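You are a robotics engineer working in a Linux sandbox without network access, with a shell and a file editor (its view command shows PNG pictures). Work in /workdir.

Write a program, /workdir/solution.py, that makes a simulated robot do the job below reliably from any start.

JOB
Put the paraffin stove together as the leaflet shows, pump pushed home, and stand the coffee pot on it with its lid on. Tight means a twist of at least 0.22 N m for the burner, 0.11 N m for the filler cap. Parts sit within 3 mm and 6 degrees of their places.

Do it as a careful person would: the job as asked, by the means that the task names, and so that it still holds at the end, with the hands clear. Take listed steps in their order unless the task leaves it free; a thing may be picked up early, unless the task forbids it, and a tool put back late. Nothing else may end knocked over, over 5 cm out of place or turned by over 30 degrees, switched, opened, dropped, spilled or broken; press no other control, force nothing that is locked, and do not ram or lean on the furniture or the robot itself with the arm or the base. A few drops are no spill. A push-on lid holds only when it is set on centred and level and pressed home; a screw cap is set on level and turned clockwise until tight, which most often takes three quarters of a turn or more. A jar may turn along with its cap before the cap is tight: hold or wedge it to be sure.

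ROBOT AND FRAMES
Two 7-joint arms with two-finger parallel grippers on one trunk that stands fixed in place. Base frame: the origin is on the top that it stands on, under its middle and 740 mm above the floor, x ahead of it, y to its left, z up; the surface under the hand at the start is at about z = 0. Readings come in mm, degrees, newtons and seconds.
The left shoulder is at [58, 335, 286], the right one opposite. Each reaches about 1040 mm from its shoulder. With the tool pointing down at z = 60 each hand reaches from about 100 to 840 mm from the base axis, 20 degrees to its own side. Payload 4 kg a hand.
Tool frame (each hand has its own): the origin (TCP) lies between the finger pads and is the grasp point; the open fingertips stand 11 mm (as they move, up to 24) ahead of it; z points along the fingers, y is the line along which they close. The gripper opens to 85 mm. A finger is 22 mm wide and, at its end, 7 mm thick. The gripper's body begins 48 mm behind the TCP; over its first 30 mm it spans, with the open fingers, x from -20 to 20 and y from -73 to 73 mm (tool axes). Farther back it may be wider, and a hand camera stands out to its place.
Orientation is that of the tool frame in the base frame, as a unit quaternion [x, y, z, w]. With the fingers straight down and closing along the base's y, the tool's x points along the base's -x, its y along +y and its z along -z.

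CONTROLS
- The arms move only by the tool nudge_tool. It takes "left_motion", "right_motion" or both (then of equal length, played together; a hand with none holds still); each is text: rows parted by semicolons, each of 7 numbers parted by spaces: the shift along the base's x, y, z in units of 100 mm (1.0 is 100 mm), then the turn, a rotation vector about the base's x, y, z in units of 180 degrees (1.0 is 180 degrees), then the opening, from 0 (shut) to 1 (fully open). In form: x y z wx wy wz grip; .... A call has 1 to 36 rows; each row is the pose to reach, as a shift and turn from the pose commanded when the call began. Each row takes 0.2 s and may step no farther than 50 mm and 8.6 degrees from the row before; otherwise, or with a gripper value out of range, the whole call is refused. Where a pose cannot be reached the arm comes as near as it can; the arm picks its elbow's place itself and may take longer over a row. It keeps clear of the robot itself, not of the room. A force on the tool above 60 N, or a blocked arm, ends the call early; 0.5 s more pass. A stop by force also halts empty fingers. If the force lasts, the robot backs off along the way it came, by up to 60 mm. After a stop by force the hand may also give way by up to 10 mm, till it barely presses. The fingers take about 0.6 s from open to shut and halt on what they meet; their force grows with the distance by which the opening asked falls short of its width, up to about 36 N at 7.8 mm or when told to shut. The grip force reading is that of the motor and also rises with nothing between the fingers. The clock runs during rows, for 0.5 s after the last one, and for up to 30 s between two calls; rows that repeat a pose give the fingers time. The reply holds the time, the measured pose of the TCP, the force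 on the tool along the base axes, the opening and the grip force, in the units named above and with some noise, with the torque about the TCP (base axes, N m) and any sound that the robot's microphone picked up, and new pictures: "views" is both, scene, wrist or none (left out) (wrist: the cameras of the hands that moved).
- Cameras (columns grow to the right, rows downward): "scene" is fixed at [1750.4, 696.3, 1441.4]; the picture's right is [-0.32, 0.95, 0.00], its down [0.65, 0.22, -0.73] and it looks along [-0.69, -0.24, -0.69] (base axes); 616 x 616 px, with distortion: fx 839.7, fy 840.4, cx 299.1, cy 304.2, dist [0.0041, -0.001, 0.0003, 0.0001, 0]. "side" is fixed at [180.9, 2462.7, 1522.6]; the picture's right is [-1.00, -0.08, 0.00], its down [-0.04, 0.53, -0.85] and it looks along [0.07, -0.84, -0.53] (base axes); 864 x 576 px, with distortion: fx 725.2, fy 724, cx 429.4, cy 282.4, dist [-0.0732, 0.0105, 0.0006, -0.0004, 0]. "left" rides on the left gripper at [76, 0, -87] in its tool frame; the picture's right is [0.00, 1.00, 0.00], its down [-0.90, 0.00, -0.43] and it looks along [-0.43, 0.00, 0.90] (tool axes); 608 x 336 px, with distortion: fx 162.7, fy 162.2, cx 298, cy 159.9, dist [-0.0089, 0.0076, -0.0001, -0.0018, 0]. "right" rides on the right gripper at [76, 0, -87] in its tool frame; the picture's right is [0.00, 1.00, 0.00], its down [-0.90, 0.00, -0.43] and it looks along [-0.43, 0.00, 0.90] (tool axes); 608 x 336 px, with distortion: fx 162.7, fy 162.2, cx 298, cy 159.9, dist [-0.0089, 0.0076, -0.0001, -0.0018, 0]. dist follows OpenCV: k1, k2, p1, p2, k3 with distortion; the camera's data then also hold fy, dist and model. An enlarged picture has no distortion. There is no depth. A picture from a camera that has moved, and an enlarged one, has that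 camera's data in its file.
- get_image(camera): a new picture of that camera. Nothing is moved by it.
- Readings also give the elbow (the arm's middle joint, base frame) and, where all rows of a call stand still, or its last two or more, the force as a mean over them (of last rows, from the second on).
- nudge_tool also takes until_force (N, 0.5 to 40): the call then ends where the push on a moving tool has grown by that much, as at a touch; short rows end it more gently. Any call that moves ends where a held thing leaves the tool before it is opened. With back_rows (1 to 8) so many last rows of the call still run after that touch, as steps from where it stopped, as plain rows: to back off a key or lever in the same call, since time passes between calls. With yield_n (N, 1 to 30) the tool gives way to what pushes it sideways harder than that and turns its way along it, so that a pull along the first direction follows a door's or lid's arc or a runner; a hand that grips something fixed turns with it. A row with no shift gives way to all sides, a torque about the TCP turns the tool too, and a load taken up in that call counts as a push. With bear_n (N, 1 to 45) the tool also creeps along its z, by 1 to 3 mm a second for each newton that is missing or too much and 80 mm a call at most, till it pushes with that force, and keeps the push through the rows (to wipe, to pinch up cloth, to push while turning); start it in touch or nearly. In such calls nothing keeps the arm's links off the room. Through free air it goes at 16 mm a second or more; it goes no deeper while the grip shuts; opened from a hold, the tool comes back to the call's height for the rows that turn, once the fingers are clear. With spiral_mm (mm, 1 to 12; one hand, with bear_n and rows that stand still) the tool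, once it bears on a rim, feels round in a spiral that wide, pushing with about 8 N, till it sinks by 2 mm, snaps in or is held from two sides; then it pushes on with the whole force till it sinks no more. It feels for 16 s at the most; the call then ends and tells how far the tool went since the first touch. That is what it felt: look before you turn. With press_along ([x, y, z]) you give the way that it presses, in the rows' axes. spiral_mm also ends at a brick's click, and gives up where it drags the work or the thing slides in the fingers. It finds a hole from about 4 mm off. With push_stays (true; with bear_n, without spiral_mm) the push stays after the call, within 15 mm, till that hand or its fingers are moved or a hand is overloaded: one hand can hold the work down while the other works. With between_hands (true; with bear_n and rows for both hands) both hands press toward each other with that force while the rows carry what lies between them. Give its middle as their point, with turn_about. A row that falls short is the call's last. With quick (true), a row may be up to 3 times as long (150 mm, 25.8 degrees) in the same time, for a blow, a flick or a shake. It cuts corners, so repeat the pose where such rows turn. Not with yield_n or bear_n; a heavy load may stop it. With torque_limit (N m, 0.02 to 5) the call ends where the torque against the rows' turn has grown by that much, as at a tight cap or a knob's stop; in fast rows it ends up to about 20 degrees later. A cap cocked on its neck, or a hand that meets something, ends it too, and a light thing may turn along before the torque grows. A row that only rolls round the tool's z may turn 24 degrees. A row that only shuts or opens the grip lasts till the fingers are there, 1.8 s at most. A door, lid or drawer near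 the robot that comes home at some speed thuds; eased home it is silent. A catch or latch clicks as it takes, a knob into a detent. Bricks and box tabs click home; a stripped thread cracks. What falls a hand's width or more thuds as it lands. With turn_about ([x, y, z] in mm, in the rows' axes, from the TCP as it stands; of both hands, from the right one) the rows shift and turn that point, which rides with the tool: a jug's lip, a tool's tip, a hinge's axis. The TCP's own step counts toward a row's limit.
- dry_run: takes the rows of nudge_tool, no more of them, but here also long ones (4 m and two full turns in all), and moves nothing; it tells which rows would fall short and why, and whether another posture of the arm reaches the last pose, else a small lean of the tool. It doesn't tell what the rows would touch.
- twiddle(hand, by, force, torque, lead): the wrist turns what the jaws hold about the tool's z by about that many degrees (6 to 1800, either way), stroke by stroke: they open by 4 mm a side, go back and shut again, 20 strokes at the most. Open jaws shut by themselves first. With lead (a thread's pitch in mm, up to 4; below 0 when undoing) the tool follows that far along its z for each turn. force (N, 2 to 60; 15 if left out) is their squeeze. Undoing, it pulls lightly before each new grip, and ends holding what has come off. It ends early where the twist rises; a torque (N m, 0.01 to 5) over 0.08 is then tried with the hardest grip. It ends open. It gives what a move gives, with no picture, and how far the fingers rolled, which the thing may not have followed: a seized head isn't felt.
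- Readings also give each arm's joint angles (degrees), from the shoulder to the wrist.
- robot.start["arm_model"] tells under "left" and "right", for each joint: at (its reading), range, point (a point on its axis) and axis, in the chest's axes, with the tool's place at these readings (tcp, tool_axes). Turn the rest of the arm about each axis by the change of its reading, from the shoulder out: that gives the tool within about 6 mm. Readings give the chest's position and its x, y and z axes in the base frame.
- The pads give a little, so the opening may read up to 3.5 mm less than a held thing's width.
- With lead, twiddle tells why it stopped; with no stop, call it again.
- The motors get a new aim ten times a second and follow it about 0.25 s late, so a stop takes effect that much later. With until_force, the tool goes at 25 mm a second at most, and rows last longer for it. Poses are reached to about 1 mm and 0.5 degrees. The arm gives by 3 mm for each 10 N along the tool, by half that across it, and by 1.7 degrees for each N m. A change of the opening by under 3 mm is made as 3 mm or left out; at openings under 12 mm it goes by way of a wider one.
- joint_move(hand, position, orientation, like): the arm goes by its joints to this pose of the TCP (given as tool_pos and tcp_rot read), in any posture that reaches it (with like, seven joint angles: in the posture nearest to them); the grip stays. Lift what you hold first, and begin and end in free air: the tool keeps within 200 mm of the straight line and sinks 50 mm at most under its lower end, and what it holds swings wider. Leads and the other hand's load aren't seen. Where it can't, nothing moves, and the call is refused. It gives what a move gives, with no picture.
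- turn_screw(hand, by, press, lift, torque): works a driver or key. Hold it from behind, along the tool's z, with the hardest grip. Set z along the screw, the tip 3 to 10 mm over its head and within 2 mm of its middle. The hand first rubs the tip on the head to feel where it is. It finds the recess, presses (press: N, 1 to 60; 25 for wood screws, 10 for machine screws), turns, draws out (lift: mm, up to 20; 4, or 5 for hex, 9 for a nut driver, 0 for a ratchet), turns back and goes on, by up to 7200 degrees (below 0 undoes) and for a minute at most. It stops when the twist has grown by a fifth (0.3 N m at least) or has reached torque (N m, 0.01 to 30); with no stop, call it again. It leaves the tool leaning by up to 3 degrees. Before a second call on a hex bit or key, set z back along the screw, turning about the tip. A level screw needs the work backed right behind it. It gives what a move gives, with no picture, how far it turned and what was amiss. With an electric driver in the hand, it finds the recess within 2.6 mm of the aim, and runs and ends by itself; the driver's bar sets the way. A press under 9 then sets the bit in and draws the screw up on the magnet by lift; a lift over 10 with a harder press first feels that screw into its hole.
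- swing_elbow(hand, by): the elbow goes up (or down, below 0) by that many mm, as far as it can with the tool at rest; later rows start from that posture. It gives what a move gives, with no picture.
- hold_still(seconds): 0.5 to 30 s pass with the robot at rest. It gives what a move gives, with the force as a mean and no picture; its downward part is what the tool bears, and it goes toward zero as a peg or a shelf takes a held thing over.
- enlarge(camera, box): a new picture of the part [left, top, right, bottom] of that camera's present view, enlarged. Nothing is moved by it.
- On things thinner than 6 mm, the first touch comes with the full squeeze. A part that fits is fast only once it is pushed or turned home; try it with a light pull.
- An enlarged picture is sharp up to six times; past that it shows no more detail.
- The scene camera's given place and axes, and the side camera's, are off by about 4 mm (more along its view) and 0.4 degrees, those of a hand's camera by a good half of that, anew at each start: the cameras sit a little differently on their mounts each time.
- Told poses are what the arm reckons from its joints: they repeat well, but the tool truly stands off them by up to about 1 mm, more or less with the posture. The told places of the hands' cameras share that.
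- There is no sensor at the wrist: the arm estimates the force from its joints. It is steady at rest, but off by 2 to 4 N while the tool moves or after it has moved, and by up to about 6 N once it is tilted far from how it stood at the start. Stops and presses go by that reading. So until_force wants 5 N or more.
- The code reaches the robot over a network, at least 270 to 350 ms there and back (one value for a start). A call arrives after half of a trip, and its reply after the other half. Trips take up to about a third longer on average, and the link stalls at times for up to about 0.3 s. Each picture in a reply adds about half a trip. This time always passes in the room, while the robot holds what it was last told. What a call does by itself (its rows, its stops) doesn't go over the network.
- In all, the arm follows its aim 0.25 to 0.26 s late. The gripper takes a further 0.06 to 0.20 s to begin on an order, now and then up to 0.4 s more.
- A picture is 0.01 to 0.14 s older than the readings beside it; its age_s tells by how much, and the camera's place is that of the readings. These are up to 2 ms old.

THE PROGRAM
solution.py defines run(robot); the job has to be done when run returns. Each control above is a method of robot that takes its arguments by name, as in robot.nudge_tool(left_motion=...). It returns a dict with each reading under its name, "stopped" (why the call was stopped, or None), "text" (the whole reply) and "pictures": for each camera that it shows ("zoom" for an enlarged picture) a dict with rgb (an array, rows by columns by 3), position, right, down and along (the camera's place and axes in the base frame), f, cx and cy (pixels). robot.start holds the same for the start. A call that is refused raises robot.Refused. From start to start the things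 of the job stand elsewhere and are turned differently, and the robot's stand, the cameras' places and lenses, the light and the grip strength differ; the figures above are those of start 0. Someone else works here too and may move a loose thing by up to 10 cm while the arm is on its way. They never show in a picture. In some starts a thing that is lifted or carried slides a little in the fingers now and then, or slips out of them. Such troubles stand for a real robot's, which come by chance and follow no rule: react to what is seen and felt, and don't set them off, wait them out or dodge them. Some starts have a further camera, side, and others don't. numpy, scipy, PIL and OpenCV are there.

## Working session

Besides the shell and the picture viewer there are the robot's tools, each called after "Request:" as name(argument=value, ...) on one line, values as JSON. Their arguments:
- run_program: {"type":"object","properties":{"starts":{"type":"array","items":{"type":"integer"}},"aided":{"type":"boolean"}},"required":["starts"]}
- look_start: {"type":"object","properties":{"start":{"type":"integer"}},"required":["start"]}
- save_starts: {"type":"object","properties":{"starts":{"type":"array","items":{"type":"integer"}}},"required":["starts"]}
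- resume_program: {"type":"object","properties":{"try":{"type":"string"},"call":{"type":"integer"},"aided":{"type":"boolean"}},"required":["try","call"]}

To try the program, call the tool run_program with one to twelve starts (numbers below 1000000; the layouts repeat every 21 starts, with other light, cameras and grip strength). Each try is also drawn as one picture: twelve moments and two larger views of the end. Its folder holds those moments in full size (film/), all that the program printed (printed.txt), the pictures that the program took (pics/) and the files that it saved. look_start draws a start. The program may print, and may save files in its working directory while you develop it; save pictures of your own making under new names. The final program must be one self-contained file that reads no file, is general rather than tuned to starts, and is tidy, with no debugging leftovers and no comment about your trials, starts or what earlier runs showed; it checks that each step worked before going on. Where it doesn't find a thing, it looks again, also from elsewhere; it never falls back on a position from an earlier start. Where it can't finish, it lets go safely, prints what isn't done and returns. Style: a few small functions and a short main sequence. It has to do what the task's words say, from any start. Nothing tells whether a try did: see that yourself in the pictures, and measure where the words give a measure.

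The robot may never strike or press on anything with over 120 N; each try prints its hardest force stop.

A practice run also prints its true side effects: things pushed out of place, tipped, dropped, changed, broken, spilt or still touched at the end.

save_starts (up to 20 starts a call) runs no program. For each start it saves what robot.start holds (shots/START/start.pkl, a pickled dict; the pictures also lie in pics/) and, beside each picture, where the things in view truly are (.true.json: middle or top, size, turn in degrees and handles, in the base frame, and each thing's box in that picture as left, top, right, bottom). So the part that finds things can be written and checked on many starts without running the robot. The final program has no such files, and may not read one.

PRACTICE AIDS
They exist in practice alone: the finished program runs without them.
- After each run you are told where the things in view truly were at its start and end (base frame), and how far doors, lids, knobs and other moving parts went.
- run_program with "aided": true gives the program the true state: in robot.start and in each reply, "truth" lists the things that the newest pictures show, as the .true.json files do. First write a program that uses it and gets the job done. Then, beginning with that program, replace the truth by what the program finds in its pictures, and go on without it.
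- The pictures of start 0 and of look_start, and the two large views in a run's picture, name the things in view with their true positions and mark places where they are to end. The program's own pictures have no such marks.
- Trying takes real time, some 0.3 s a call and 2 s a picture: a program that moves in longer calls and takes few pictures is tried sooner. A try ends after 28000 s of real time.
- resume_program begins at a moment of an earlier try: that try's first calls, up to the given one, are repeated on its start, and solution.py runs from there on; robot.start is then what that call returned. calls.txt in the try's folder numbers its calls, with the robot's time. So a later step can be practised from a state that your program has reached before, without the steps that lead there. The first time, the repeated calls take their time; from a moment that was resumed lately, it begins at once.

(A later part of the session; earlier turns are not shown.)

```bash
cd /workdir && cat dev/plan.py dev/main.py
```

```text
# ---------------------------------------------------------------- choosing grasps

Grasp = namedtuple("Grasp", "pose width gape cost")
# What a hand does with a part, and how bad that is for each grasp: it fits it, sets it on a spot, or hands it over to another plan.
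Plan = namedtuple("Plan", "cost hand spot after", defaults=(None, None))
LEANS = (0, -12, 12, -24, 24, -36, 36, -48, 48)
HOVER, NEAR, PUSH_GAP = 70, 42, 7
MEETINGS = product(shift(420, 0, 330) @ grid(y=80, step=80), product(product(SPINS, turns(Y, 75, 15)), SPINS @ turn(Y, 90)))


def pinches(width, places, leans=LEANS, depth=9, floor=-np.inf, play=14):
    """Grasps from above each place and closing along its y, leaned about that line. The fingers come with that much
    play and reach depth past the place, less where they would come below the floor."""
    grasps = []
    for place in places:
        for lean in leans:
            c, s = np.cos(np.radians(lean)), abs(np.sin(np.radians(lean)))
            rise = max(0, floor - (place[2, 3] - depth * c - 11 * s))
            pose = shift(z=rise) @ place @ turn(Y, lean) @ DOWN @ shift(z=depth - fingertip(width))
            grasps.append(Grasp(pose, width, min(FULL, width + play), (lean / 25) ** 2))
    return grasps


def both_ways(*places):
    return [place @ turn(Z, angle) for place in places for angle in (0, 180)]


def socket_holds(*sockets):
    """Grasps that hold the tank by a leg's socket, leaned away from it."""
    places = [socket @ shift(6, 0, 48) for socket in sockets]
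    return [g._replace(pose=g.pose @ turn(Z, angle), cost=g.cost / 4) for g in pinches(10.6, places, range(0, 61, 12)) for angle in (0, 180)]


def pot_grasps():
    """By the rim, whose curve is the thicker to the fingers the more they lean; from the side by the handle, at worst by the spout."""
    rim = [turn(Z, angle) @ shift(43, 0, 82) @ turn(Y, -20) @ turn(Z, 90) for angle in (60, 90, 120, 150, 210, 240, 270, 300)]
    handle = shift(90.3, 0, 57) @ turn(Y, -14.4) @ turns(Z, 90, 15)
    spout = turn(Z, 180) @ shift(80.2, 0, 61) @ turn(Y, 13.3) @ turns(Z, 60, 30)
    grasps = [g._replace(cost=4 * g.cost) for lean in LEANS for g in pinches(4 + abs(lean) / 9, both_ways(*rim), [lean], 25, play=26)]
    sideways = [g._replace(cost=8) for g in pinches(11, handle, (66, 78), play=20) + pinches(11, handle[::2], (95, 115), play=20)]
    sideways += [g._replace(cost=30) for g in pinches(13, spout, (70, 95))]
    return grasps + [g._replace(pose=g.pose @ turn(Z, angle)) for g in sideways for angle in (0, 180)]


def dearer(grasps, extra, pose=np.eye(4)):
    """The grasps as a second choice, moved by that pose."""
    return [g._replace(pose=pose @ g.pose, cost=g.cost + extra) for g in grasps]


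def leg_grasps():
    """By the knee, best with the camera on the outside, where it sees the foot; a fallen one by its arm or its post."""
    knee, post = shift(-3, 0, 150), [shift(z=z) for z in (35, 75, 115)]
    across = dearer(pinches(9.6, both_ways(turn(Z, 90)), range(-36, 37, 18), floor=-1), 3)
    across += pinches(9.6, both_ways(turn(Z, 90)), range(-36, 37, 18), floor=-7)
    grasps = dearer(pinches(4, [knee]), 3) + pinches(4, [knee @ turn(Z, 180)])
    grasps += dearer(pinches(4, both_ways(shift(-17, 0, 151)), (-60, -48, 48, 60)), 8)
    for place in post:
        grasps += dearer(across, 12, place @ turn(X, 90)) + dearer(across, 12, place @ turn(X, -90))
        grasps += dearer(pinches(4, both_ways(np.eye(4)), range(-36, 37, 18), 5, -3.5), 12, place @ turn(Y, 90))
        grasps += dearer(pinches(4, both_ways(np.eye(4)), range(-36, 37, 18), 5, -3.5), 12, place @ turn(Y, -90))
    return grasps


def burner_grasps():
    """By the head, else by the nut."""
    nut = pinches(20.6, [shift(z=4)], (-110, -90, -70, 70, 90, 110), 6) + pinches(20.6, [shift(z=4)], (-150, 150, 180), 8)
    return pinches(47, [shift(z=43)], LEANS + (-60, 60, -72, 72)) + [g._replace(cost=min(g.cost, 15)) for g in nut]


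def either_end(kind, grasps):
    """The grasps, and the like of them for the thing upside down."""
    return grasps + dearer(grasps, 3, SHAPES[kind].flip)


def cap_grasps(kind, height, floor):
    """From above or below; one that lies on its side is taken by its lower half, or at a slant that also suits it upright."""
    shape, width = SHAPES[kind], CAPS[kind]
    slanting = pinches(width, [frame(shape.middle)], (-60, -48, -36, 36, 48, 60), min(9, 0.6 * width - 11), 1.5)
    sideways = pinches(width, [shift(z=-1)], (-90, 90), 6) + pinches(width, [shift(z=1)], (-110, 110), 6)
    return either_end(kind, pinches(width, [shift(z=height)], floor=floor)) + dearer(slanting, 3) + [g._replace(cost=6) for g in sideways]


GRASPS = {
    "tank": pinches(17.8, shift(z=88) @ SPINS, LEANS[:5], floor=79),
    "pump": pinches(19.6, both_ways(shift(z=87) @ turn(Y, -90)), depth=7) + dearer(pinches(13.8, both_ways(shift(z=59) @ turn(Y, -90)), depth=5), 9),
    "filler cap": cap_grasps("filler cap", 12, 3),
    "spirit cup": cap_grasps("spirit cup", 10, 2),
    "burner": burner_grasps(),
    "small cap": cap_grasps("small cap", 20, 9),
    "large cap": cap_grasps("large cap", 21, 10),
    "leg": leg_grasps(),
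    "ring": either_end("ring", pinches(46, both_ways(shift(57) @ turn(Z, 90) @ shift(z=10)), floor=1.5)),
    "pot": pot_grasps(),
    "lid": pinches(22, [shift(z=35)], floor=25) + dearer(pinches(76, [np.eye(4)], floor=-8), 3, turn(X, 180)),
}


def reaching(tools):
    """The poses that a hand passes as it comes to a grasp along its fingers."""
    return [tools @ shift(z=-back) for back in (HOVER, NEAR, 20, 8, 0)]


def lifting(tools):
    return reaching(tools) + [shift(z=25) @ tools, shift(z=60) @ tools]


def sliding(move, tools):
    return reaching(tools) + [frame(part * move) @ tools for part in (0.25, 0.5, 0.75)] + reaching(frame(move) @ tools)[::2]


def way_costs(hand, way, obstacles, opening, weight):
    """How bad each of several ways is; way[k][i] is the k-th pose of the i-th of them."""
    stages = np.array([hand.inverse(poses) for poses in way])
    cost = np.max([hand.strain(postures, weight) for postures in stages], 0) + (tilt(way[0]) / 45) ** 2
    cost[(np.ptp(stages, axis=0) > [50, 50, 50, 50, 50, 50, 150]).any(1) | (way[0][:, 2, 2] > -0.15)] = np.inf
    gap = np.where(np.isfinite(cost), 40.0, 0)
    for postures in stages[::-1]:
        if (ok := gap > 0.5).any():
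            gap[ok] = np.minimum(gap[ok], hand.clearance(postures[ok], obstacles, opening))
    return np.where(gap > 0.5, cost + 6 / (1 + np.abs(gap)), np.inf)


def grasp_costs(hand, thing, pose, grasps, way, obstacles, borne=True):
    """For each grasp on the thing in that pose: how bad it is along the way, and the best pose for the tool."""
    tools = product(thing.variants(pose), np.array([grasp.pose for grasp in grasps]))
    cost, gapes = np.zeros(len(tools)), np.resize([grasp.gape for grasp in grasps], len(tools))
    for gape in set(gapes):
        cost[gapes == gape] = way_costs(hand, way(tools[gapes == gape]), obstacles, gape, borne * thing.weight)
    cost = cost.reshape(-1, len(grasps)) + [grasp.cost for grasp in grasps]
    return cost.min(0), tools[cost.argmin(0) * len(grasps) + np.arange(len(grasps))]


def seat_costs(hand, thing, step, grasps):
    """For each grasp: how bad it is for the step, the tool's pose at the seat, and the other hand's grasp on the tank."""
    cell, base = hand.cell, hand.cell.the(step.base)
    goal, holds = base.pose @ step.seat, [(0, None)]

    def way(tools):
        poses = reaching(tools) + [frame(step.entry * part * goal[:3, 2]) @ tools for part in (0.5, 1)] + [hover(step, goal) @ tools]
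        return poses + [tools @ turn(Z, angle) for angle in (40, 80, 120) if step.torque]

    if step.holds:
        cost, tools = grasp_costs(hand.other, base, base.pose, step.holds, reaching, cell.obstacles(thing), False)
        if step.torque:
            above = cKDTree(ball_points(chain(apply(goal, 150 * Z), apply(goal, 400 * Z), 75, 6)))
            cost += (40 - hand.other.clearance(hand.other.inverse(tools), above, step.holds[0].gape)) / 10
        holds = [(cost[i], step.holds[i]) for i in np.argsort(cost)[:6] if np.isfinite(cost[i])]
    best = [(np.inf, None, None)] * len(grasps)
    for hold_cost, hold in holds:
        holder = hold and hand.other.body_points(base.pose @ hold.pose, base.pose @ hold.pose @ shift(z=-HOVER))
        cost, tools = grasp_costs(hand, thing, goal, grasps, way, cell.obstacles(thing, extra=holder))
        if step.torque:
            cost[tilt(tools) > 5 + 30 * (hand.held is thing)] = np.inf
        best = [min(old, (c + hold_cost, tool, hold), key=lambda option: option[0]) for old, c, tool in zip(best, cost, tools)]
    return best


def hover(step, goal, height=32):
    """The shift from a seat to where the part waits before it."""
    return frame((step.entry + 7) * goal[:3, 2] + height * Z)


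def free_spots(cell, thing, rest, number):
    """Poses in which the thing could be put on the table in that resting pose, clear of the others and among them."""
    hull = ConvexHull([t.middle[:2] for t in cell.things] + [hand.shoulder[:2] for hand in cell.hands])
    places = shift(380) @ grid(260, 420, step=20)
    places = places[(places[:, :2, 3] @ hull.equations[:, :2].T + hull.equations[:, 2]).max(1) < 0]
    rest = frame(apply(rest, thing.shape.middle) * [-1, -1, 0] * (tilt(rest) > 5)) @ rest
    poses = product(places, (SPINS[:1] if thing.shape.symmetric and tilt(rest) < 5 else SPINS[::3]) @ rest)
    skin = thinned(thing.shape.skin, 15)
    room = cell.obstacles(thing).query(skin @ poses[:, :3, :3].transpose(0, 2, 1) + poses[:, None, :3, 3], distance_upper_bound=70)[0].min(1)
    order = np.argsort(norm(poses[:, :2, 3] - [380, 0], axis=1) / 12 - np.minimum(room, 60))
    poses = poses[order][room[order] > 15]
    return poses[np.sort(np.unique(np.c_[poses[:, :2, 3] // 100, poses[:, :2, 0].round(2)], axis=0, return_index=True)[1])][:number]


def grasp_now(hand):
    return [Grasp(inv(hand.in_hand), hand.width, hand.gape, 0)]


def pick_costs(cell, thing, pose):
    return {hand: grasp_costs(hand, thing, pose, GRASPS[thing.kind], lifting, cell.obstacles(thing)) for hand in cell.hands}


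def fit_costs(cell, thing, step, grasps):
    return {hand: np.array([option[0] for option in seat_costs(hand, thing, step, grasps)]) for hand in cell.hands}


def all_round(thing):
    """The thing's grasps, for a round thing from four sides."""
    return [g for spin in SPINS[::6 if thing.shape.symmetric else 24] for g in dearer(GRASPS[thing.kind], 0, spin)]


def sharing_costs(held, grasps):
    """For each of the grasps: how bad it is while the other hand holds the thing as well."""
    def room(grasp):
        stages = [(grasp.width, 0)] + [(grasp.gape, back) for back in (0, 15, 40)]
        spheres = np.vstack([hand_spheres(opening) - [0, 0, back, 0] for opening, back in stages])
        return np.c_[apply(grasp.pose, spheres[:, :3]), spheres[:, 3]]

    holder, spheres = cKDTree(ball_points(room(held))), np.array([room(grasp) for grasp in grasps])
    gap = (holder.query(spheres[..., :3], distance_upper_bound=80)[0] - spheres[..., 3] * np.where(spheres[..., 3] > 15, 1.3, 1)).min(1)
    return np.where(gap > 0.5, 25 + 10 / (1 + np.abs(gap)), np.inf)


def meeting(taker, costs):
    """How this hand best takes the thing from the other, given what each grasp costs later on, and where in the air."""
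    giver, thing, options = taker.other, taker.other.held, []
    grasps, obstacles = all_round(thing), taker.cell.obstacles()
    costs = sharing_costs(*grasp_now(giver), grasps) + np.resize(costs, len(grasps))
    poses = MEETINGS @ frame(-thing.shape.middle)

    def offering(hand, grasp):
        far, near = (hand.inverse(tools) for tools in reaching(poses @ grasp.pose)[::4])
        cost = hand.strain(far) + hand.strain(near) + np.abs(far - near).max(1) / 10 + beyond(hand.outward * (poses @ grasp.pose)[:, 1, 2], -0.5, 0.2)
        cost[np.isfinite(cost)] += 40 - hand.clearance(near[np.isfinite(cost)], obstacles)
        return cost

    offered = offering(giver, *grasp_now(giver))
    for i in np.argsort(costs)[:8]:
        cost = costs[i] + offered + offering(taker, grasps[i])
        options.append((cost.min(), grasps[i], poses[cost.argmin()]))
    cost, grasp, pose = min(options, key=lambda option: option[0])
    log("meeting", round(cost, 1), round(costs.min(), 1), show(pose))  # dev
    if not np.isfinite(cost):
        raise Failed(f"the {thing.kind} can't be handed over")
    return grasp, pose


def best_plan(thing, first, plans):
    """The best of the plans, with the grasp for it and the tool's pose, or None."""
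    plan = min(plans, key=lambda plan: (first[plan.hand][0] + plan.cost).min())
    cost = first[plan.hand][0] + plan.cost
    log("plan", thing.kind, plan.hand.side, round(cost.min(), 1), "grasp", cost.argmin(), "first", round(first[plan.hand][0][cost.argmin()], 1), "over" if plan.after else None if plan.spot is None else show(plan.spot))  # dev
    return (plan, GRASPS[thing.kind][cost.argmin()], first[plan.hand][1][cost.argmin()]) if np.isfinite(cost.min()) else None


def choose(cell, thing, step):
    """How to take the thing for the step: straight there if that is handy, else by way of the table or of the other hand; or None."""
    grasps = GRASPS[thing.kind]
    first, last = pick_costs(cell, thing, thing.pose), fit_costs(cell, thing, step, grasps)
    plans = [Plan(last[hand], hand) for hand in cell.hands]

    def worse_than(limit):
        return min((first[plan.hand][0] + plan.cost).min() for plan in plans) > limit

    def relays(rest):
        for spot in free_spots(cell, thing, rest, 16):
            there = pick_costs(cell, thing, spot)
            onward = min((there[hand][0] + last[hand]).min() for hand in cell.hands)
            yield from (Plan(there[hand][0] + onward + 3, hand, spot) for hand in cell.hands)

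    if worse_than(40 if thing.kind in IN_HOLDERS else 8):
        plans += relays(thing.next_rest)
    if worse_than(45) and thing.kind in WEIGHTS:
        plans += relays(thing.as_it_lay)
    if worse_than(60 if thing.kind in WEIGHTS else 45):
        sharing = np.array([sharing_costs(held, all_round(thing)).reshape(-1, len(grasps)).min(0) for held in grasps])
        for _ in range(2):
            plans += [Plan((sharing + plan.cost).min(1), plan.hand.other, after=plan) for plan in plans]
    return best_plan(thing, first, plans)


def free_slides(cell, thing, fan):
    """Shifts of the thing along the table, up to fan degrees off the way to the robot, that have nothing in their way."""
    skin, obstacles, lengths = thinned(thing.skin, 8), cell.obstacles(thing), np.arange(0, 161, 10)
    for direction in turns(Z, fan, 15)[:, :3, :3] @ unit(thing.middle * [-1, -1, 0]):
        room = obstacles.query(skin + lengths[:, None, None] * direction, distance_upper_bound=30)[0].min(1)
        free = np.minimum.accumulate(room) > min(20, room[0] - 1)
        yield from (length * direction for length in lengths[free][4::4])


def choose_slide(cell, thing):
    """How to draw a heavy thing nearer where it stands too far out to be lifted with ease: hand, grasp, tool and shift, or None."""
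    def remoteness(move):
        return min(beyond(norm((thing.middle + move - hand.shoulder)[:2]), 680, 10) for hand in cell.hands)

    grasps, options = GRASPS[thing.kind], []
    if thing.kind in WEIGHTS and remoteness(0) > 3 and min(cost.min() for cost, _ in pick_costs(cell, thing, thing.pose).values()) > 1.5:
        for move in (move for move in free_slides(cell, thing, 75) if remoteness(move) < remoteness(0) - 2):
            for hand in cell.hands:
                cost, tools = grasp_costs(hand, thing, thing.pose, grasps, partial(sliding, move), cell.obstacles(thing), False)
                options.append((cost.min() + remoteness(move), (hand, grasps[cost.argmin()], tools[cost.argmin()], move)))
    cost, slide = min(options, key=lambda option: option[0], default=(np.inf, None))
    if slide: log("slide", round(cost, 1), slide[0].side, slide[1].width, slide[3].round(), len(options))  # dev
    return slide if np.isfinite(cost) else None


def pushes(cell, thing, move):
    """For each hand: how bad it is to push the thing by that shift with shut fingers, and the tool's pose behind it."""
    way, skin = unit(move), thing.skin - thing.middle
    behind = (skin @ way)[np.abs(skin @ np.cross(Z, way)) < 12].min(initial=0) - PUSH_GAP - 7
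    tools = frame(thing.middle * [1, 1, 0] + behind * way + 8 * Z) @ product(SPINS, turns(Y, 36, 12)) @ DOWN @ shift(z=-fingertip(0))
    for hand in cell.hands:
        cost = way_costs(hand, reaching(tools), cell.obstacles(), 0, 0)
        if (clear := np.isfinite(cost)).any():
            cost[clear] += way_costs(hand, sliding(move + PUSH_GAP * way, tools[clear]), cell.obstacles(thing), 0, 0)
        yield cost.min(), hand, tools[cost.argmin()]


def choose_push(cell, thing):
    """How to make room round the thing, by pushing it or a part beside it: what to push, hand, tool and shift, or None."""
    skin, options = thinned(thing.skin, 6), []
    now = cell.obstacles(thing).query(skin)[0].clip(0, 50).mean()
    for part in cell.things:
        if part.kind in GRASPS and thing.on_table and part.on_table and cKDTree(part.skin).query(skin)[0].min() < 25:
            others = cell.obstacles(thing, part)
            for move in (move for move in free_slides(cell, part, 180) if norm(move) < 100):
                room = others.query(skin + move)[0] if part is thing else np.minimum(others.query(skin)[0], cKDTree(part.skin + move).query(skin)[0])
                if (gain := room.clip(0, 50).mean() - now) > 2:
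                    options += [(cost + part.weight - gain, (part, hand, tool, move)) for cost, hand, tool in pushes(cell, part, move)]
    cost, push = min(options, key=lambda option: option[0], default=(np.inf, None))
    if push: log("push", round(cost, 1), push[0].kind, push[1].side, show(push[2]), push[3].round(), len(options))  # dev
    return push if np.isfinite(cost) else None


def trouble(cell, steps, limit=np.inf):
    """How awkward the steps that leave little choice of grasp are with the tank where it stands, counted up to the limit."""
    total, legs = 0, (thing for thing in cell.things if thing.kind == "leg")
    for step in steps:
        if (step.holds or step.kind == "leg") and total < limit:
            thing = cell.the(step.kind) if step.holds else next(legs)
            last = fit_costs(cell, thing, step, GRASPS[step.kind][:1 if step.torque else None])
            first = None if step.torque else pick_costs(cell, thing, thing.pose)
            cost = min(100, *((last[hand] + (first[hand][0] if first else 0)).min() for hand in cell.hands))
            total += cost if step.holds else max(0, cost - 8)
    return total


def choose_stand(cell, steps):
    """How to take the tank to a spot that is much handier for the steps, or None."""
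    tank, plans, limit = cell.the("tank"), [], trouble(cell, steps) - 4
    log("trouble", round(limit + 4, 1))  # dev
    if limit < 8:
        return None
    here, first = tank.pose, pick_costs(cell, tank, tank.pose)
    for spot in free_spots(cell, tank, tank.next_rest, 48):
        tank.pose = spot
        onward, there = trouble(cell, steps, limit), pick_costs(cell, tank, spot)
        for hand in cell.hands:
            if (cost := (first[hand][0] + there[hand][0]).min() + onward) < limit:
                plans, limit = [Plan(there[hand][0], hand, spot)], cost
    tank.pose = here
    return best_plan(tank, first, plans) if plans else None
# ---------------------------------------------------------------- the job

# A part goes to its seat on its base along the seat's z, of which the last "entry" mm lie in or on the base.
# It may stop "slack" mm short when it is first set on. A "loose" part has nothing to hold it; it is centred to that many mm.
Step = namedtuple("Step", "kind base seat entry slack past enter finish holds torque loose", defaults=(2, 2, lower, None, (), 0, 0))
STEPS = [
    Step("pump", "tank", TUBE @ shift(z=27), 67, enter=insert, finish=push_home, holds=socket_holds(SOCKETS[1])),
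    Step("filler cap", "tank", FILLER_STUD @ shift(z=78), 10, 7.5, finish=screw, holds=socket_holds(*SOCKETS), torque=0.2),
    Step("spirit cup", "tank", shift(z=90), 14, 5),
    Step("burner", "tank", shift(z=93), 11, 8, finish=screw, holds=socket_holds(*SOCKETS), torque=0.35),
    Step("small cap", "tank", shift(z=137), 14, 6, past=8),
    Step("large cap", "tank", shift(z=137), 22, 6, past=8),
    *(Step("leg", "tank", socket @ shift(z=20), 38, 6, past=6, finish=lean_in) for socket in SOCKETS),
    Step("ring", "tank", shift(z=176), 9, 5, past=0.5, loose=1.4),
    Step("pot", "tank", shift(z=186), 3, 8, past=0.5, loose=1.7),
    Step("lid", "pot", shift(z=81), 11, 5, past=1.5, loose=2.5),
]
TRIES = 10


def carry_out(thing, plan, grasp, tool, lifts=(60 * Z,)):
    pick(plan.hand, thing, grasp, tool, lifts)
    while plan.after:
        plan = plan.after
        hand_over(plan.hand, plan.cost)
    if plan.spot is not None:
        set_down(plan.hand, plan.spot)


def fetch(cell, thing, step):
    """Gets the part into a hand that can fit it. Gives that hand."""
    for _ in range(8):
        for hand in cell.hands:
            if hand.held is thing:
                if np.isfinite(fit_costs(cell, thing, step, grasp_now(hand))[hand][0]):
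                    return hand
                put_aside(hand)
        if slide := choose_slide(cell, thing):
            draw(thing, *slide)
        elif choice := choose(cell, thing, step):
            carry_out(thing, *choice, way_out(cell, step))
        else:
            if shove := choose_push(cell, thing):
                push(*shove)
            thing.lost = True
            raise Failed(f"neither hand can take the {thing.kind} to its place")
    raise Failed(f"the {thing.kind} can't be got hold of in the right way")


def make_room(cell):
    """Moves the tank where both hands can't work well on it as it stands."""
    for hand in cell.hands:
        if hand.held:
            put_aside(hand)
    if choice := choose_stand(cell, STEPS):
        carry_out(cell.the("tank"), *choice)


def review(cell):
    """Looks from two sides at the loose parts on the stove. From the first that is off centre on, they count as not fitted."""
    steps = [step for step in STEPS[:cell.fitted] if step.loose]
    if not steps or any(hand.held for hand in cell.hands):
        return
    log("###### review")  # dev
    ring = cell.the("ring")
    for hand in by_handiness(cell, ring):
        hand.other.park()
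        if hand.go_see(ring.middle, 280, 50, (), cell.things):
            break
    for number, step in enumerate(steps, cell.fitted - len(steps)):
        thing = cell.the(step.kind)
        limit = min(2.9, (step.loose if step is steps[-1] else 2.3) + 0.3 * thing.refits)
        if not sits(hand, thing, step, limit) or (step.kind == "pot" and norm((thing.pose - ring.pose)[:2, 3]) > max(2.5, limit)):
            cell.fitted, thing.refits = number, thing.refits + 1
            raise Failed(f"the {step.kind} is not seen in the middle of its place")


def uncover(cell):
    """Takes the later parts off the stove again where an earlier one has to be set right."""
    for thing in [cell.the(step.kind) for step in STEPS[:cell.fitted:-1] if step.loose]:
        if on_stove(thing.pose) and not any(hand.held for hand in cell.hands):
            if not (choice := best_plan(thing, pick_costs(cell, thing, thing.pose), [Plan(0, hand) for hand in cell.hands])):
                thing.lost = True
                raise Failed(f"neither hand can take the {thing.kind} off the stove")
            carry_out(thing, *choice)
        for hand in cell.hands:
            if hand.held is thing:
                put_aside(hand)


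def assemble(cell):
    """Fits the parts that are still to be fitted."""
    review(cell)
    uncover(cell)
    for step in STEPS[cell.fitted:]:
        log("######", step.kind)  # dev
        install(fetch(cell, cell.the(step.kind), step), step)
        cell.fitted += 1
        review(cell)


def persist(cell, action):
    """Tries the action until it works; after each failure the hands draw back and whatever is missing is looked for."""
    failures = Counter()
    while failures[cell.fitted] < TRIES:
        try:
            find_lost(cell)
            return action(cell)
        except Failed as trouble:
            print(f"Trying again: {trouble}.")
            log("!!!! FAILED", trouble)  # dev
            failures[cell.fitted] += 1
            back_off(cell, STEPS[min(cell.fitted, len(STEPS) - 1)])
    raise Hopeless(f"{TRIES} tries failed")


def clear_hands(cell):
    for hand in cell.hands:
        with suppress(Failed):
            if hand.held:
                put_aside(hand)
            hand.park()


def run(robot):
    robot = begin(robot)  # dev
    cell = Cell(robot)
    try:
        survey(cell)
        persist(cell, make_room)
        persist(cell, assemble)
        print("The stove is put together and the pot stands on it with its lid on.")
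    except (Failed, Hopeless) as trouble:
        print(f"Stopped: {trouble}. Not fitted: {', '.join(step.kind for step in STEPS[cell.fitted:]) or 'nothing, but not checked'}.")
    clear_hands(cell)
    log("cpu", round(time.process_time() - robot.t0))  # dev
```

```bash
cd /workdir && cat dev/manip.py; cat dev/lib.py dev/dbg.py dev/devrun.py; cat tmp/ringlean.py
```

```text
# ---------------------------------------------------------------- taking and placing

def close_on(hand, thing, tool, grasp):
    """From close by, goes on to the grasp and shuts the fingers."""
    hand.settle(tool @ shift(z=-NEAR))
    hand.move(tool, 5, until_force=12)
    arrived = apart(hand.pose, tool)[0] < 4.5
    if arrived:
        hand.set_grip(0)
    if not arrived or abs(hand.opening - grasp.width) > min(3, 0.5 + grasp.width / 3):
        let_go(hand)
        thing.lost = hand.other.held is not thing
        raise hand.snagged(tool, f"missed the {thing.kind}")


def pick(hand, thing, grasp, tool, lifts):
    """Takes the thing, keeping it in view as the hand comes near, and lifts it by those shifts."""
    thing.pose = tool @ inv(grasp.pose)
    hand.other.park()
    hand.set_grip(FULL)
    hand.travel(tool @ shift(z=-HOVER))
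    for _ in range(4):
        if not recheck(hand.cell, thing, [hand.zoom(thing.corners, 18)]):
            raise thing.missed()
        near = thing.pose @ grasp.pose @ shift(z=-NEAR)
        if apart(tool, near)[1] > 30:
            thing.rest_at(thing.pose)
            raise Failed(f"the {thing.kind} lies the other way round")
        if apart(hand.pose, near)[0] < 2.5:
            break
        hand.set_grip(grasp.gape)
        hand.settle(near)
    close_on(hand, thing, thing.pose @ grasp.pose, grasp)
    hand.hold(thing, grasp)
    for lift in lifts:
        hand.settle(frame(lift) @ hand.aim, 10)


def let_go(hand):
    hand.held = None
    hand.set_grip(hand.gape)
    hand.move(hand.aim @ shift(z=-HOVER), 15)


def draw(thing, hand, grasp, tool, move):
    """Slides the thing along the table."""
    pick(hand, thing, grasp, tool, [move])
    let_go(hand)
    thing.rest_at(frame(thing.pose[:3, 3] * [1, 1, 0], thing.rest[:3, :3]))


def push(thing, hand, tool, move):
    """Pushes the thing along the table with shut fingers; it is then to be looked for."""
    hand.other.park()
    hand.set_grip(0)
    hand.travel(tool @ shift(z=-HOVER))
    hand.settle(tool @ shift(z=-NEAR))
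    if not hand.move(tool, 5, until_force=12):
        hand.move(frame(move + PUSH_GAP * unit(move)) @ tool, 4, until_force=15)
    thing.rest_at(frame(unit(move) * max(0, (hand.pose - tool)[:3, 3] @ unit(move) - PUSH_GAP)) @ thing.pose)
    thing.lost, thing.dropped = True, thing.kind not in WEIGHTS
    hand.move(frame(-5 * unit(move)) @ hand.pose, 5)
    hand.move(hand.aim @ shift(z=-HOVER), 15)


def hand_over(taker, costs):
    """Takes what the other hand holds, by a grasp that costs little later on."""
    giver, thing = taker.other, taker.other.held
    grasp, pose = meeting(taker, costs)
    taker.park()
    giver.travel(pose @ inv(giver.in_hand))
    taker.set_grip(grasp.gape)
    taker.travel(thing.pose @ grasp.pose @ shift(z=-HOVER))
    look_in_hand(giver, [hand.zoom(thing.corners, 15) for hand in (giver, taker)])
    close_on(taker, thing, thing.pose @ grasp.pose, grasp)
    taker.hold(thing, grasp)
    let_go(giver)


def tool_for(hand, spot):
    """The tool's pose with the held thing on that spot, or None where the hand can't put it there."""
    (cost,), (tool,) = grasp_costs(hand, hand.held, shift(z=3) @ spot, grasp_now(hand), lifting, hand.cell.obstacles())
    return shift(z=-3) @ tool if np.isfinite(cost) else None


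def set_down(hand, spot):
    """Puts the held thing on the table."""
    thing, tool = hand.held, tool_for(hand, spot)
    if tool is None:
        raise Failed(f"the {thing.kind} can't be put down as planned")
    spot = tool @ hand.in_hand
    hand.travel(shift(z=60) @ tool)
    hand.settle(shift(z=35) @ tool)
    look_in_hand(hand, [hand.zoom(thing.corners, 15)])
    hand.settle(shift(z=30) @ spot @ inv(hand.in_hand))
    hand.move(shift(z=-3) @ spot @ inv(hand.in_hand), 2, until_force=6)
    let_go(hand)
    thing.rest_at(spot)


def on_stove(pose):
    return bool(pose[2, 3] > 150)


def put_aside(hand):
    """Sets the held thing back, or down on the table wherever there is room for it."""
    thing = hand.held
    hand.other.park()
    spots = [spot for rest in (thing.next_rest, *thing.tumbles) for spot in free_spots(hand.cell, thing, rest, 40)]
    for spot in [thing.rest] * (not on_stove(thing.rest)) + spots:
        if tool_for(hand, spot) is not None:
            return set_down(hand, spot)
    raise Failed(f"there is no room to put the {thing.kind} down")


def started(cell, step):
    """Whether a part that is pushed or screwed in is some way in already, so that it must not be lifted."""
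    off = inv(cell.the(step.base).pose @ step.seat) @ cell.the(step.kind).pose
    return bool(step.holds) and norm(off[:2, 3]) < 5 and abs(off[2, 3]) < min(20, step.entry - 6) and tilt(off) < 8


def way_out(cell, step):
    """The shifts that lift the step's part clear; one that hangs in the mouth of its seat is drawn out first."""
    goal = cell.the(step.base).pose @ step.seat
    *aside, out = apply(inv(goal), cell.the(step.kind).pose[:3, 3])
    hanging = step.kind == "pump" and norm(aside) < 10 and out < step.entry + 5
    return [] if started(cell, step) else [(step.entry + 10 - out) * goal[:3, 2]] * int(hanging) + [60 * Z]


def back_off(cell, step):
    """Takes the hands clear after something went wrong; a held part stays in its hand."""
    goal = cell.the(step.base).pose @ step.seat
    for hand in sorted(cell.hands, key=lambda hand: not hand.held):
        hand.aim = hand.pose
        if hand.duty in ("parked", "watching") or hand.pose[2, 3] > 300:
            continue
        with suppress(Failed):
            if hand.held and not started(cell, step):
                near = norm((hand.held.pose - goal)[:3, 3]) < step.entry + 20
                hand.move(frame((step.entry + 20) * goal[:3, 2] if near else 30 * Z) @ hand.pose, 5)
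            else:
                let_go(hand)


def look_before_seat(hand, step, goal, busy=None):
    """Finds the held part and its base anew; a part that can't be made out is put down, to be taken afresh."""
    if not look_in_hand(hand, watch(hand, hand.held, hand.cell.the(step.base), apply(goal, step.entry * Z), busy)):
        put_aside(hand)
        raise Failed(f"the {step.kind} could not be made out in the fingers")


def bring(hand, step, seat):
    """Carries the held part to just before its seat."""
    goal = hand.cell.the(step.base).pose @ seat
    tool = goal @ inv(hand.in_hand)
    hand.other.park()
    hand.travel(hover(step, goal) @ tool)
    busy = hand.body_points(hand.pose, tool, tool @ shift(z=-HOVER))
    look_before_seat(hand, step, goal, busy)


def line_up(hand, step, seat):
    """Moves the part before its seat, and looks, until it is in line with it. Gives the tool's pose at the seat."""
    base = hand.cell.the(step.base)
    for _ in range(4):
        goal = base.pose @ seat
        tool = goal @ inv(hand.in_hand)
        hand.settle(hover(step, goal, 0) @ tool)
        look_before_seat(hand, step, goal)
        distance, angle = apart(tool, base.pose @ seat @ inv(hand.in_hand))
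        if distance < 2.5 and angle < 1.5:
            break
    return base.pose @ seat @ inv(hand.in_hand)


def steady(hand, base, hold):
    """Takes hold of the tank."""
    tool = base.pose @ hold.pose
    hand.set_grip(hold.gape)
    hand.travel(tool @ shift(z=-HOVER))
    close_on(hand, base, tool, hold)
    hand.duty = "holding"


def shortfall(hand, tool, way):
    return (hand.pose[:3, 3] - tool[:3, 3]) @ way


def lower(hand, step, tool, way):
    """Sets the part on its seat; where it meets an edge, it is tried a little to each side. Gives the tool's pose at the seat."""
    for aside in (0 * X, *2 * SPINS[::4, :3, 0]):
        aim = frame(aside) @ tool
        hand.settle(frame((step.entry + 3) * way) @ aim)
        hand.move(frame(-step.past * way) @ aim, 2, until_force=9)
        log("   lowered", round(shortfall(hand, aim, way), 2))  # dev
        if shortfall(hand, aim, way) <= step.slack:
            return aim
        hand.move(frame((step.entry + 3) * way) @ aim, 5)
    raise Failed(f"the {step.kind} didn't go in")


def insert(hand, step, tool, way):
    """Puts the pump's leather into the tube. Gives the tool's pose at the seat."""
    hand.settle(frame((step.entry + 3) * way) @ tool)
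    hand.move(frame((step.entry - 20) * way) @ tool, 3, until_force=9)
    return tool


def push_home(hand, step, tool, way):
    """Pushes the pump in, step by step, until the hands have come as close together as it takes."""
    holder = hand.other.pose
    hand.move(frame(12 * way) @ tool, 3, until_force=20)
    if shortfall(hand, tool, way) > 25:
        raise Failed("the pump didn't go in")
    for _ in range(20):
        short = shortfall(hand, tool, way) - shortfall(hand.other, holder, way)
        force = hand.read("contact_force") @ way
        log("   push", round(short, 1), round(force, 1))  # dev
        if force > 48 or (short < 1 and force > 12):
            break
        hand.move(frame(-3 * way) @ hand.aim, 2)
    hand.move(frame(max(0, force) / 1.4 * way) @ hand.aim, 3)


def screw(hand, step, tool, way):
    """Starts the thread with the part as it is held, then takes it squarely and turns it until it is tight.
    Where the fingers go on slipping round it, less of a margin over the twist that it needs has to do."""
    thing = hand.held
    axis, start = frame((tool @ hand.in_hand)[:3, 3]), hand.aim
    if shortfall(hand, tool, way) > 2.5:
        hand.play([shift(z=-0.2 * i) @ axis @ turn(Z, -8 * i) @ inv(axis) @ start for i in range(1, 12)], torque_limit=0.6)
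    square = thing.variants(tool @ hand.in_hand) @ GRASPS[thing.kind][0].pose
    square = min(square, key=lambda pose: apart(pose, tool)[1])
    height, hand.held, stops = max(0, shortfall(hand, tool, way)), None, 0
    hand.set_grip(hand.width + 12)
    for torque in step.torque * np.interp(range(30), (15, 22), (1, 0.75)):
        hand.settle(shift(z=height) @ square)
        stopped = hand.command("twiddle", hand=hand.side, by=120, lead=1.5, torque=float(torque), force=20)
        log("   twiddled", round(height, 2), hand.posture[6].round(), stopped)  # dev
        height, stops = max(0, height - 0.5), stops + bool(stopped)
        if stops == 2:
            break
    else:
        raise Failed(f"the {thing.kind} doesn't come tight")
    hand.aim = hand.pose


def lean_in(hand, step, tool, way):
    """Leans a leg inward as far as its socket lets it, so that it won't give under the ring and the pot."""
    pivot = tool @ hand.in_hand @ shift(z=step.entry / 2)
    hand.move(pivot @ turn(Y, -1.4) @ inv(pivot) @ tool)


def sits(hand, thing, step, limit=2.5):
    """Whether the part is seen in its place, no more than limit mm to the side."""
    cell, base = hand.cell, hand.cell.the(step.base)
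    views = watch(hand, thing, base, apply(base.pose @ step.seat, step.entry * Z))
    goal = base.pose @ step.seat
    moves = grid(6, 6, 14) if step.kind != "pump" else grid(14, 14, 4)
    thing.lost = not locate(cell, thing, views, goal, moves, FREE, frame(apply(goal, thing.shape.middle)))
    off = inv(goal) @ thing.pose
    *aside, out = apply(off, thing.shape.middle) - thing.shape.middle
    angle = np.degrees(np.arccos(min(1, off[2, 2]))) if thing.shape.symmetric else apart(off, np.eye(4))[1]
    log(f"== {thing.kind} off {norm(aside):.1f} (limit {limit:.1f}) z {out:.1f} mm {angle:.1f} deg", show(off), 'world', (thing.middle - apply(goal, thing.shape.middle)).round(1), 'base', show(base.pose))  # dev
    in_place = not thing.lost and norm(aside) < limit and abs(out) < 2.8 and angle < 5
    thing.level, thing.dropped = thing.pose[2, 3], thing.lost or (thing.dropped and not in_place)
    if not thing.lost and step.loose and tilt(thing.pose) < 2:
        thing.rest_at(frame(thing.middle) @ turn(Z, heading(thing.pose)) @ frame(-thing.shape.middle))
    return in_place


def install(hand, step):
    """Fits the part that the hand holds."""
    cell, thing, base = hand.cell, hand.held, hand.cell.the(step.base)
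    (_, tool, hold), = seat_costs(hand, thing, step, grasp_now(hand))
    seat = inv(base.pose) @ tool @ hand.in_hand
    if not started(cell, step):
        bring(hand, step, seat)
        tool = step.enter(hand, step, line_up(hand, step, seat), (base.pose @ seat)[:3, 2])
    if hold:
        steady(hand.other, base, hold)
    if step.finish:
        step.finish(hand, step, tool, (base.pose @ seat)[:3, 2])
    let_go(hand)
    thing.pose = base.pose @ seat
    if hold:
        let_go(hand.other)
    if not sits(hand, thing, step, 3 if step.loose else 2.5):
        raise Failed(f"the {thing.kind} doesn't sit in its place")
    if not step.loose:
        base.shape = base.shape.joined(thing.shape, inv(base.pose) @ thing.pose if step.kind == "leg" else step.seat)
        cell.things.remove(thing)
for _f in ('head','geo','vision','motion','parts','look','find','plan','manip','main','dbg','devrun'): exec(compile(open(f'/workdir/dev/{_f}.py').read(),_f+'.py','exec'))
import json,pickle,glob,os,sys,time
from PIL import Image
import warnings; warnings.filterwarnings('ignore',message='Gimbal')
np.set_printoptions(precision=2,suppress=True,linewidth=200)
def loadpic(p):
    d=json.load(open(p+'.json')); d={k:(np.array(v) if isinstance(v,list) else v) for k,v in d.items()}; d['rgb']=np.array(Image.open(p+'.png').convert('RGB')); return d
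def overlay(view,items,k=1.0,crop=False):
    im=cv2.resize(np.ascontiguousarray(view.rgb[:,:,::-1]),None,fx=k,fy=k,interpolation=cv2.INTER_CUBIC)
    allp=[]
    for shape,pose in items:
        t=Trace(shape,pose,view,1)
        if not len(t.local): continue
        m=t.residuals(pose,0.4)[1]; allp.append(t.pixels)
        for p,mm in zip(t.pixels,m):
            cv2.circle(im,tuple(np.int32(((p+.5)*k-.5)*16)),10,(0,255,0) if mm>.4 else (255,0,255),-1,cv2.LINE_AA,4)
    if crop and allp:
        p=np.vstack(allp)*k; a=np.maximum(p.min(0)-20,0).astype(int); b=(p.max(0)+20).astype(int); im=im[a[1]:b[1],a[0]:b[0]]
    return np.ascontiguousarray(im[::-1,::-1])
def sheet(ims,out,width=1900):
    rows=[[]];w=0
    for im in ims:
        if w+im.shape[1]>width and rows[-1]: rows.append([]);w=0
        rows[-1].append(im);w+=im.shape[1]
    W=max(sum(i.shape[1] for i in r) for r in rows)
    M=np.zeros((sum(max(i.shape[0] for i in r) for r in rows),W,3),np.uint8);y=0
    for r in rows:
        x=0
        for i in r: M[y:y+i.shape[0],x:x+i.shape[1]]=i;x+=i.shape[1]
        y+=max(i.shape[0] for i in r)
    cv2.imwrite(out,M)
def show(T):
    return f"{T[:3,3].round(2)} ypr {Rot.from_matrix(T[:3,:3]).as_euler('ZYX',degrees=True).round(2)}"
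def fitshape(make,par,free,pose,views,spread,mount=None,iters=4,reach=2.0,sd=2.0):
    from scipy.spatial import cKDTree
    par=dict(par)
    for it in range(iters):
        s=make(**par); pose,sc=refine(s,pose,views,spread,reach if it==0 else 1.0,mount)
        disp=[]
        for k in free:
            q=dict(par);q[k]+=0.02; s2=make(**q); d,i=cKDTree(s2.points).query(s.points); D=(s2.points[i]-s.points)/0.02; D[d>0.08]=0; disp.append(D)
        tree=cKDTree(s.points)
        n=len(free); sp=np.r_[spread,np.multiply([3,3,3,.3,.3,.3],mount is not None)]*np.tile([1,1,1]+[np.pi/180]*3,2)+1e-7
        H=np.diag(np.r_[1/sp**2,np.full(n,1/sd**2)]);b=np.zeros(12+n)
        sig=max(0.25,0.9*0.65**it)
        for v in views:
            t=Trace(s,pose,v,2.5)
            if not len(t.local): continue
            gap,m=t.residuals(pose,sig); Jp,Jc=t.slopes(pose); idx=tree.query(t.local)[1]
            J=np.c_[Jp,Jc,np.array([(Jp[:,:3]*D[idx]).sum(1) for D in disp]).T]
            w=t.weight*m/(m+.2)/(3*t.scale*.3)**2
            H+=J.T@(J*w[:,None]);b+=J.T@(w*gap)
        st=np.linalg.solve(H,b); pose=twisted(pose,st[:6])
        if mount is not None: mount[:]=twisted(mount,st[6:12])
        for k,d in zip(free,st[12:]): par[k]+=d
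    sdv=np.sqrt(np.diag(np.linalg.inv(H)))[12:]
    print('score',round(sc,3),show(pose)); print(' '.join(f'{k}={par[k]:.2f}({e:.2f})' for k,e in zip(free,sdv)))
    return par,pose
# ---- development only
LOG = None
def log(*a):
    print(*a, file=LOG, flush=True)
LAX = False
class Counted:
    def __init__(self, robot):
        self.robot, self.n, self.start, self.Refused, self.t0 = robot, 0, robot.start, robot.Refused, time.process_time()
        self.seen = {}
    def __getattr__(self, name):
        def call(**a):
            self.n += 1
            try: r = getattr(self.robot, name)(**a)
            except self.Refused as e:
                log(f'#{self.n} {name} REFUSED {e}'); raise
            sides = [s for s in ('left', 'right') if f'{s}_motion' in a or a.get('hand') == s]
            opts = {k: v for k, v in a.items() if k not in ('left_motion', 'right_motion', 'position', 'orientation', 'like', 'hand')}
            extra = [l for l in r.get('text', '').split('\n') if l and not l.startswith(('time:', 'left_', 'right_', 'chest ', 'head pan', 'hardest press', 'stops so far', 'left joints allow', 'right joints allow', 'truth'))]
            if name == 'enlarge': extra = []
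            if name == 'dry_run': sides, extra = [], extra[:2]
            log(f'#{self.n} t={r.get("time")} {name} {opts or ""}', *[f'{s[0].upper()} p={r[s + "_tool_pos"]} F={r[s + "_contact_force"]} T={r[s + "_ft_torque"]} w={r[s + "_opening"]} g={r[s + "_finger_force"]}' + (f' q={np.round(r[s + "_joint angles"]).astype(int).tolist()}' if name == 'joint_move' else '') for s in sides], ' | '.join(extra)[:420])
            for t in r.get('truth') or []:
                key = t['name'] if t['name'] != 'stove leg' else None; v = (*t['centre'], t['tilt'], t['yaw'] if 'tank' in t['name'] or 'coffee pot' == t['name'][-10:] or not key else 0)
                if v not in self.seen.get(key, [])[-(1 if key else 9):]:
                    self.seen.setdefault(key, []).append(v); log('#0 T', t['name'], *(int(x) for x in v))
            return r
        return call
def at(t, dx=0, z=0, dyaw=0): return shift(t['centre'][0], t['centre'][1], z) @ turn(Z, t['yaw'] + dyaw) @ shift(dx)
def truth_poses(T):
    W = {}
    for t in T:
        n = t['name']
        simple = {'spirit cup': 'spirit cup', 'small burner cap': 'small cap', 'large burner cap': 'large cap', 'filler cap': 'filler cap', 'burner peg': 'peg', 'pot ring': 'ring', 'coffee pot lid': 'lid', 'copper coffee pot': 'pot', 'stove leaflet': 'leaflet'}
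        if n in simple: W[simple[n]] = at(t)
        elif n == 'stove tank': W['tank'] = at(t, 2.5)
        elif n == 'pump plunger': W['pump'] = at(t, -48, 20, -90) @ turn(Y, 90); W['pump rest'] = at(t, 0, 0, -90)
        elif n == 'burner': W['burner'] = frame(t['centre']) @ turn(Y, t['tilt']) @ shift(z=-29)
        elif n == 'leg stand': W['leg stand'] = at(t, 0, 0, -90)
    if 'leg stand' not in W:
        L = [t for t in T if t['name'] == 'stove leg']; t = dict(L[0], centre=np.mean([l['centre'] for l in L], 0)); W['leg stand'] = at(t, 6)
    return W
def layout_of(start):
    A = pickle.load(open('/workdir/tmp/allth.pkl', 'rb'))
    k = min(A, key=lambda k: sum(norm(np.subtract(t['centre'], A[k][t['name']]['centre'])) if t['name'] in A[k] else 100 for t in start['truth'] if t['name'] != 'stove leg'))
    return k, list(A[k].values())
def truth_world(cell, T):
    W = truth_poses(T)
    cell.things = [Thing(k, p) for k, p in W.items()] + [Thing('leg', W['leg stand'] @ p) for p in LEG_PLACES]
    if 'peg' in W:
        P = W['peg']; cell.wall = np.r_[P[:2, 1], P[:2, 1] @ P[:2, 3] + 575]
def save(cell, name):
    robot = cell.robot; cell.robot = None; pics = cell.reading.pop('pictures', None)
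    pickle.dump(cell, open(f'ck_{name}_{robot.n}.pkl', 'wb')); cell.robot = robot
    log(f'==== checkpoint {name} call {robot.n} cpu {time.process_time() - robot.t0:.0f}')
def restore(robot, pattern):
    f = sorted(glob.glob('/workdir/runs/' + pattern))[-1]
    cell = pickle.load(open(f, 'rb')); cell.robot = robot; robot.n = int(f.split('_')[-1][:-4]); cell.reading.update(robot.start)
    for h in cell.hands:
        if not hasattr(h, 'aim'): h.aim = h.pose
    return cell
def begin(robot):
    global LOG
    import __main__
    for c in (Cell, Hand, Arm, Thing, Shape, View):
        c.__module__ = '__main__'; setattr(__main__, c.__name__, c)
    LOG = open('log.txt', 'w')
    return Counted(robot)
SHOT = [0]
def keep(name, views, items):
    SHOT[0] += 1
    with open('fits.pkl', 'ab') as f:
        pickle.dump(dict(n=SHOT[0], kind=name, pose=items[0][1], pieces=len(items[0][0].pieces), views=[dict(told=v.told, mount=v.mount.copy(), f=v.f, centre=v.centre, blockers=[(s.pieces, p) for s, p in v.blockers if len(s.pieces) < 12]) for v in views]), f)
    sheet([overlay(v, items) for v in views], f'fit{SHOT[0]:03d}_{name.replace(" ", "_")}.jpg')
exec(open('/workdir/dev/lib.py').read())
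LOG=sys.stdout
fs=sorted(glob.glob('/workdir/runs/032_start180/pics/*_zoom.json'),key=lambda f:int(os.path.basename(f).split('_')[0]))
groups=[]
for f in fs:
    n=int(os.path.basename(f).split('_')[0]); p=json.load(open(f))['position']
    if groups and norm(np.subtract(groups[-1][0],p))<1: groups[-1][1].append((n,f))
    else: groups.append((p,[(n,f)]))
G=[g for g in groups if len(g[1])>=5 and g[1][0][0]>836]
print([(g[1][0][0],len(g[1])) for g in G])
class C: pass
cell=C(); cell.table=shift(486.41,19.59)@turn(Z,-0.28)
tank=Thing('tank',shift(464.4,-5.2)@turn(Z,-97))
tank.shape=tank.shape.joined(SHAPES['leg'],*[s@shift(z=20) for s in SOCKETS])
cell.things=[tank]
for k in (0,6):
  looks=[[View(loadpic(f[:-5]),np.eye(4)) for n,f in g[1][1:]] for g in G[k:k+6]]
  for tips in ([0,180],[0,180,25,155],[0,180,15,165,35,145]):
    t=time.time(); s=SHAPES['ring']
    P=detect(cell,s,[s.lying(a*X) for a in tips],looks,np.array([464,-5,0]),280)
    print(tips,time.time()-t,[(apply(p,s.middle).round(),tilt(p).round(),p[2,2].round(1)) for p in P[:3]])
```

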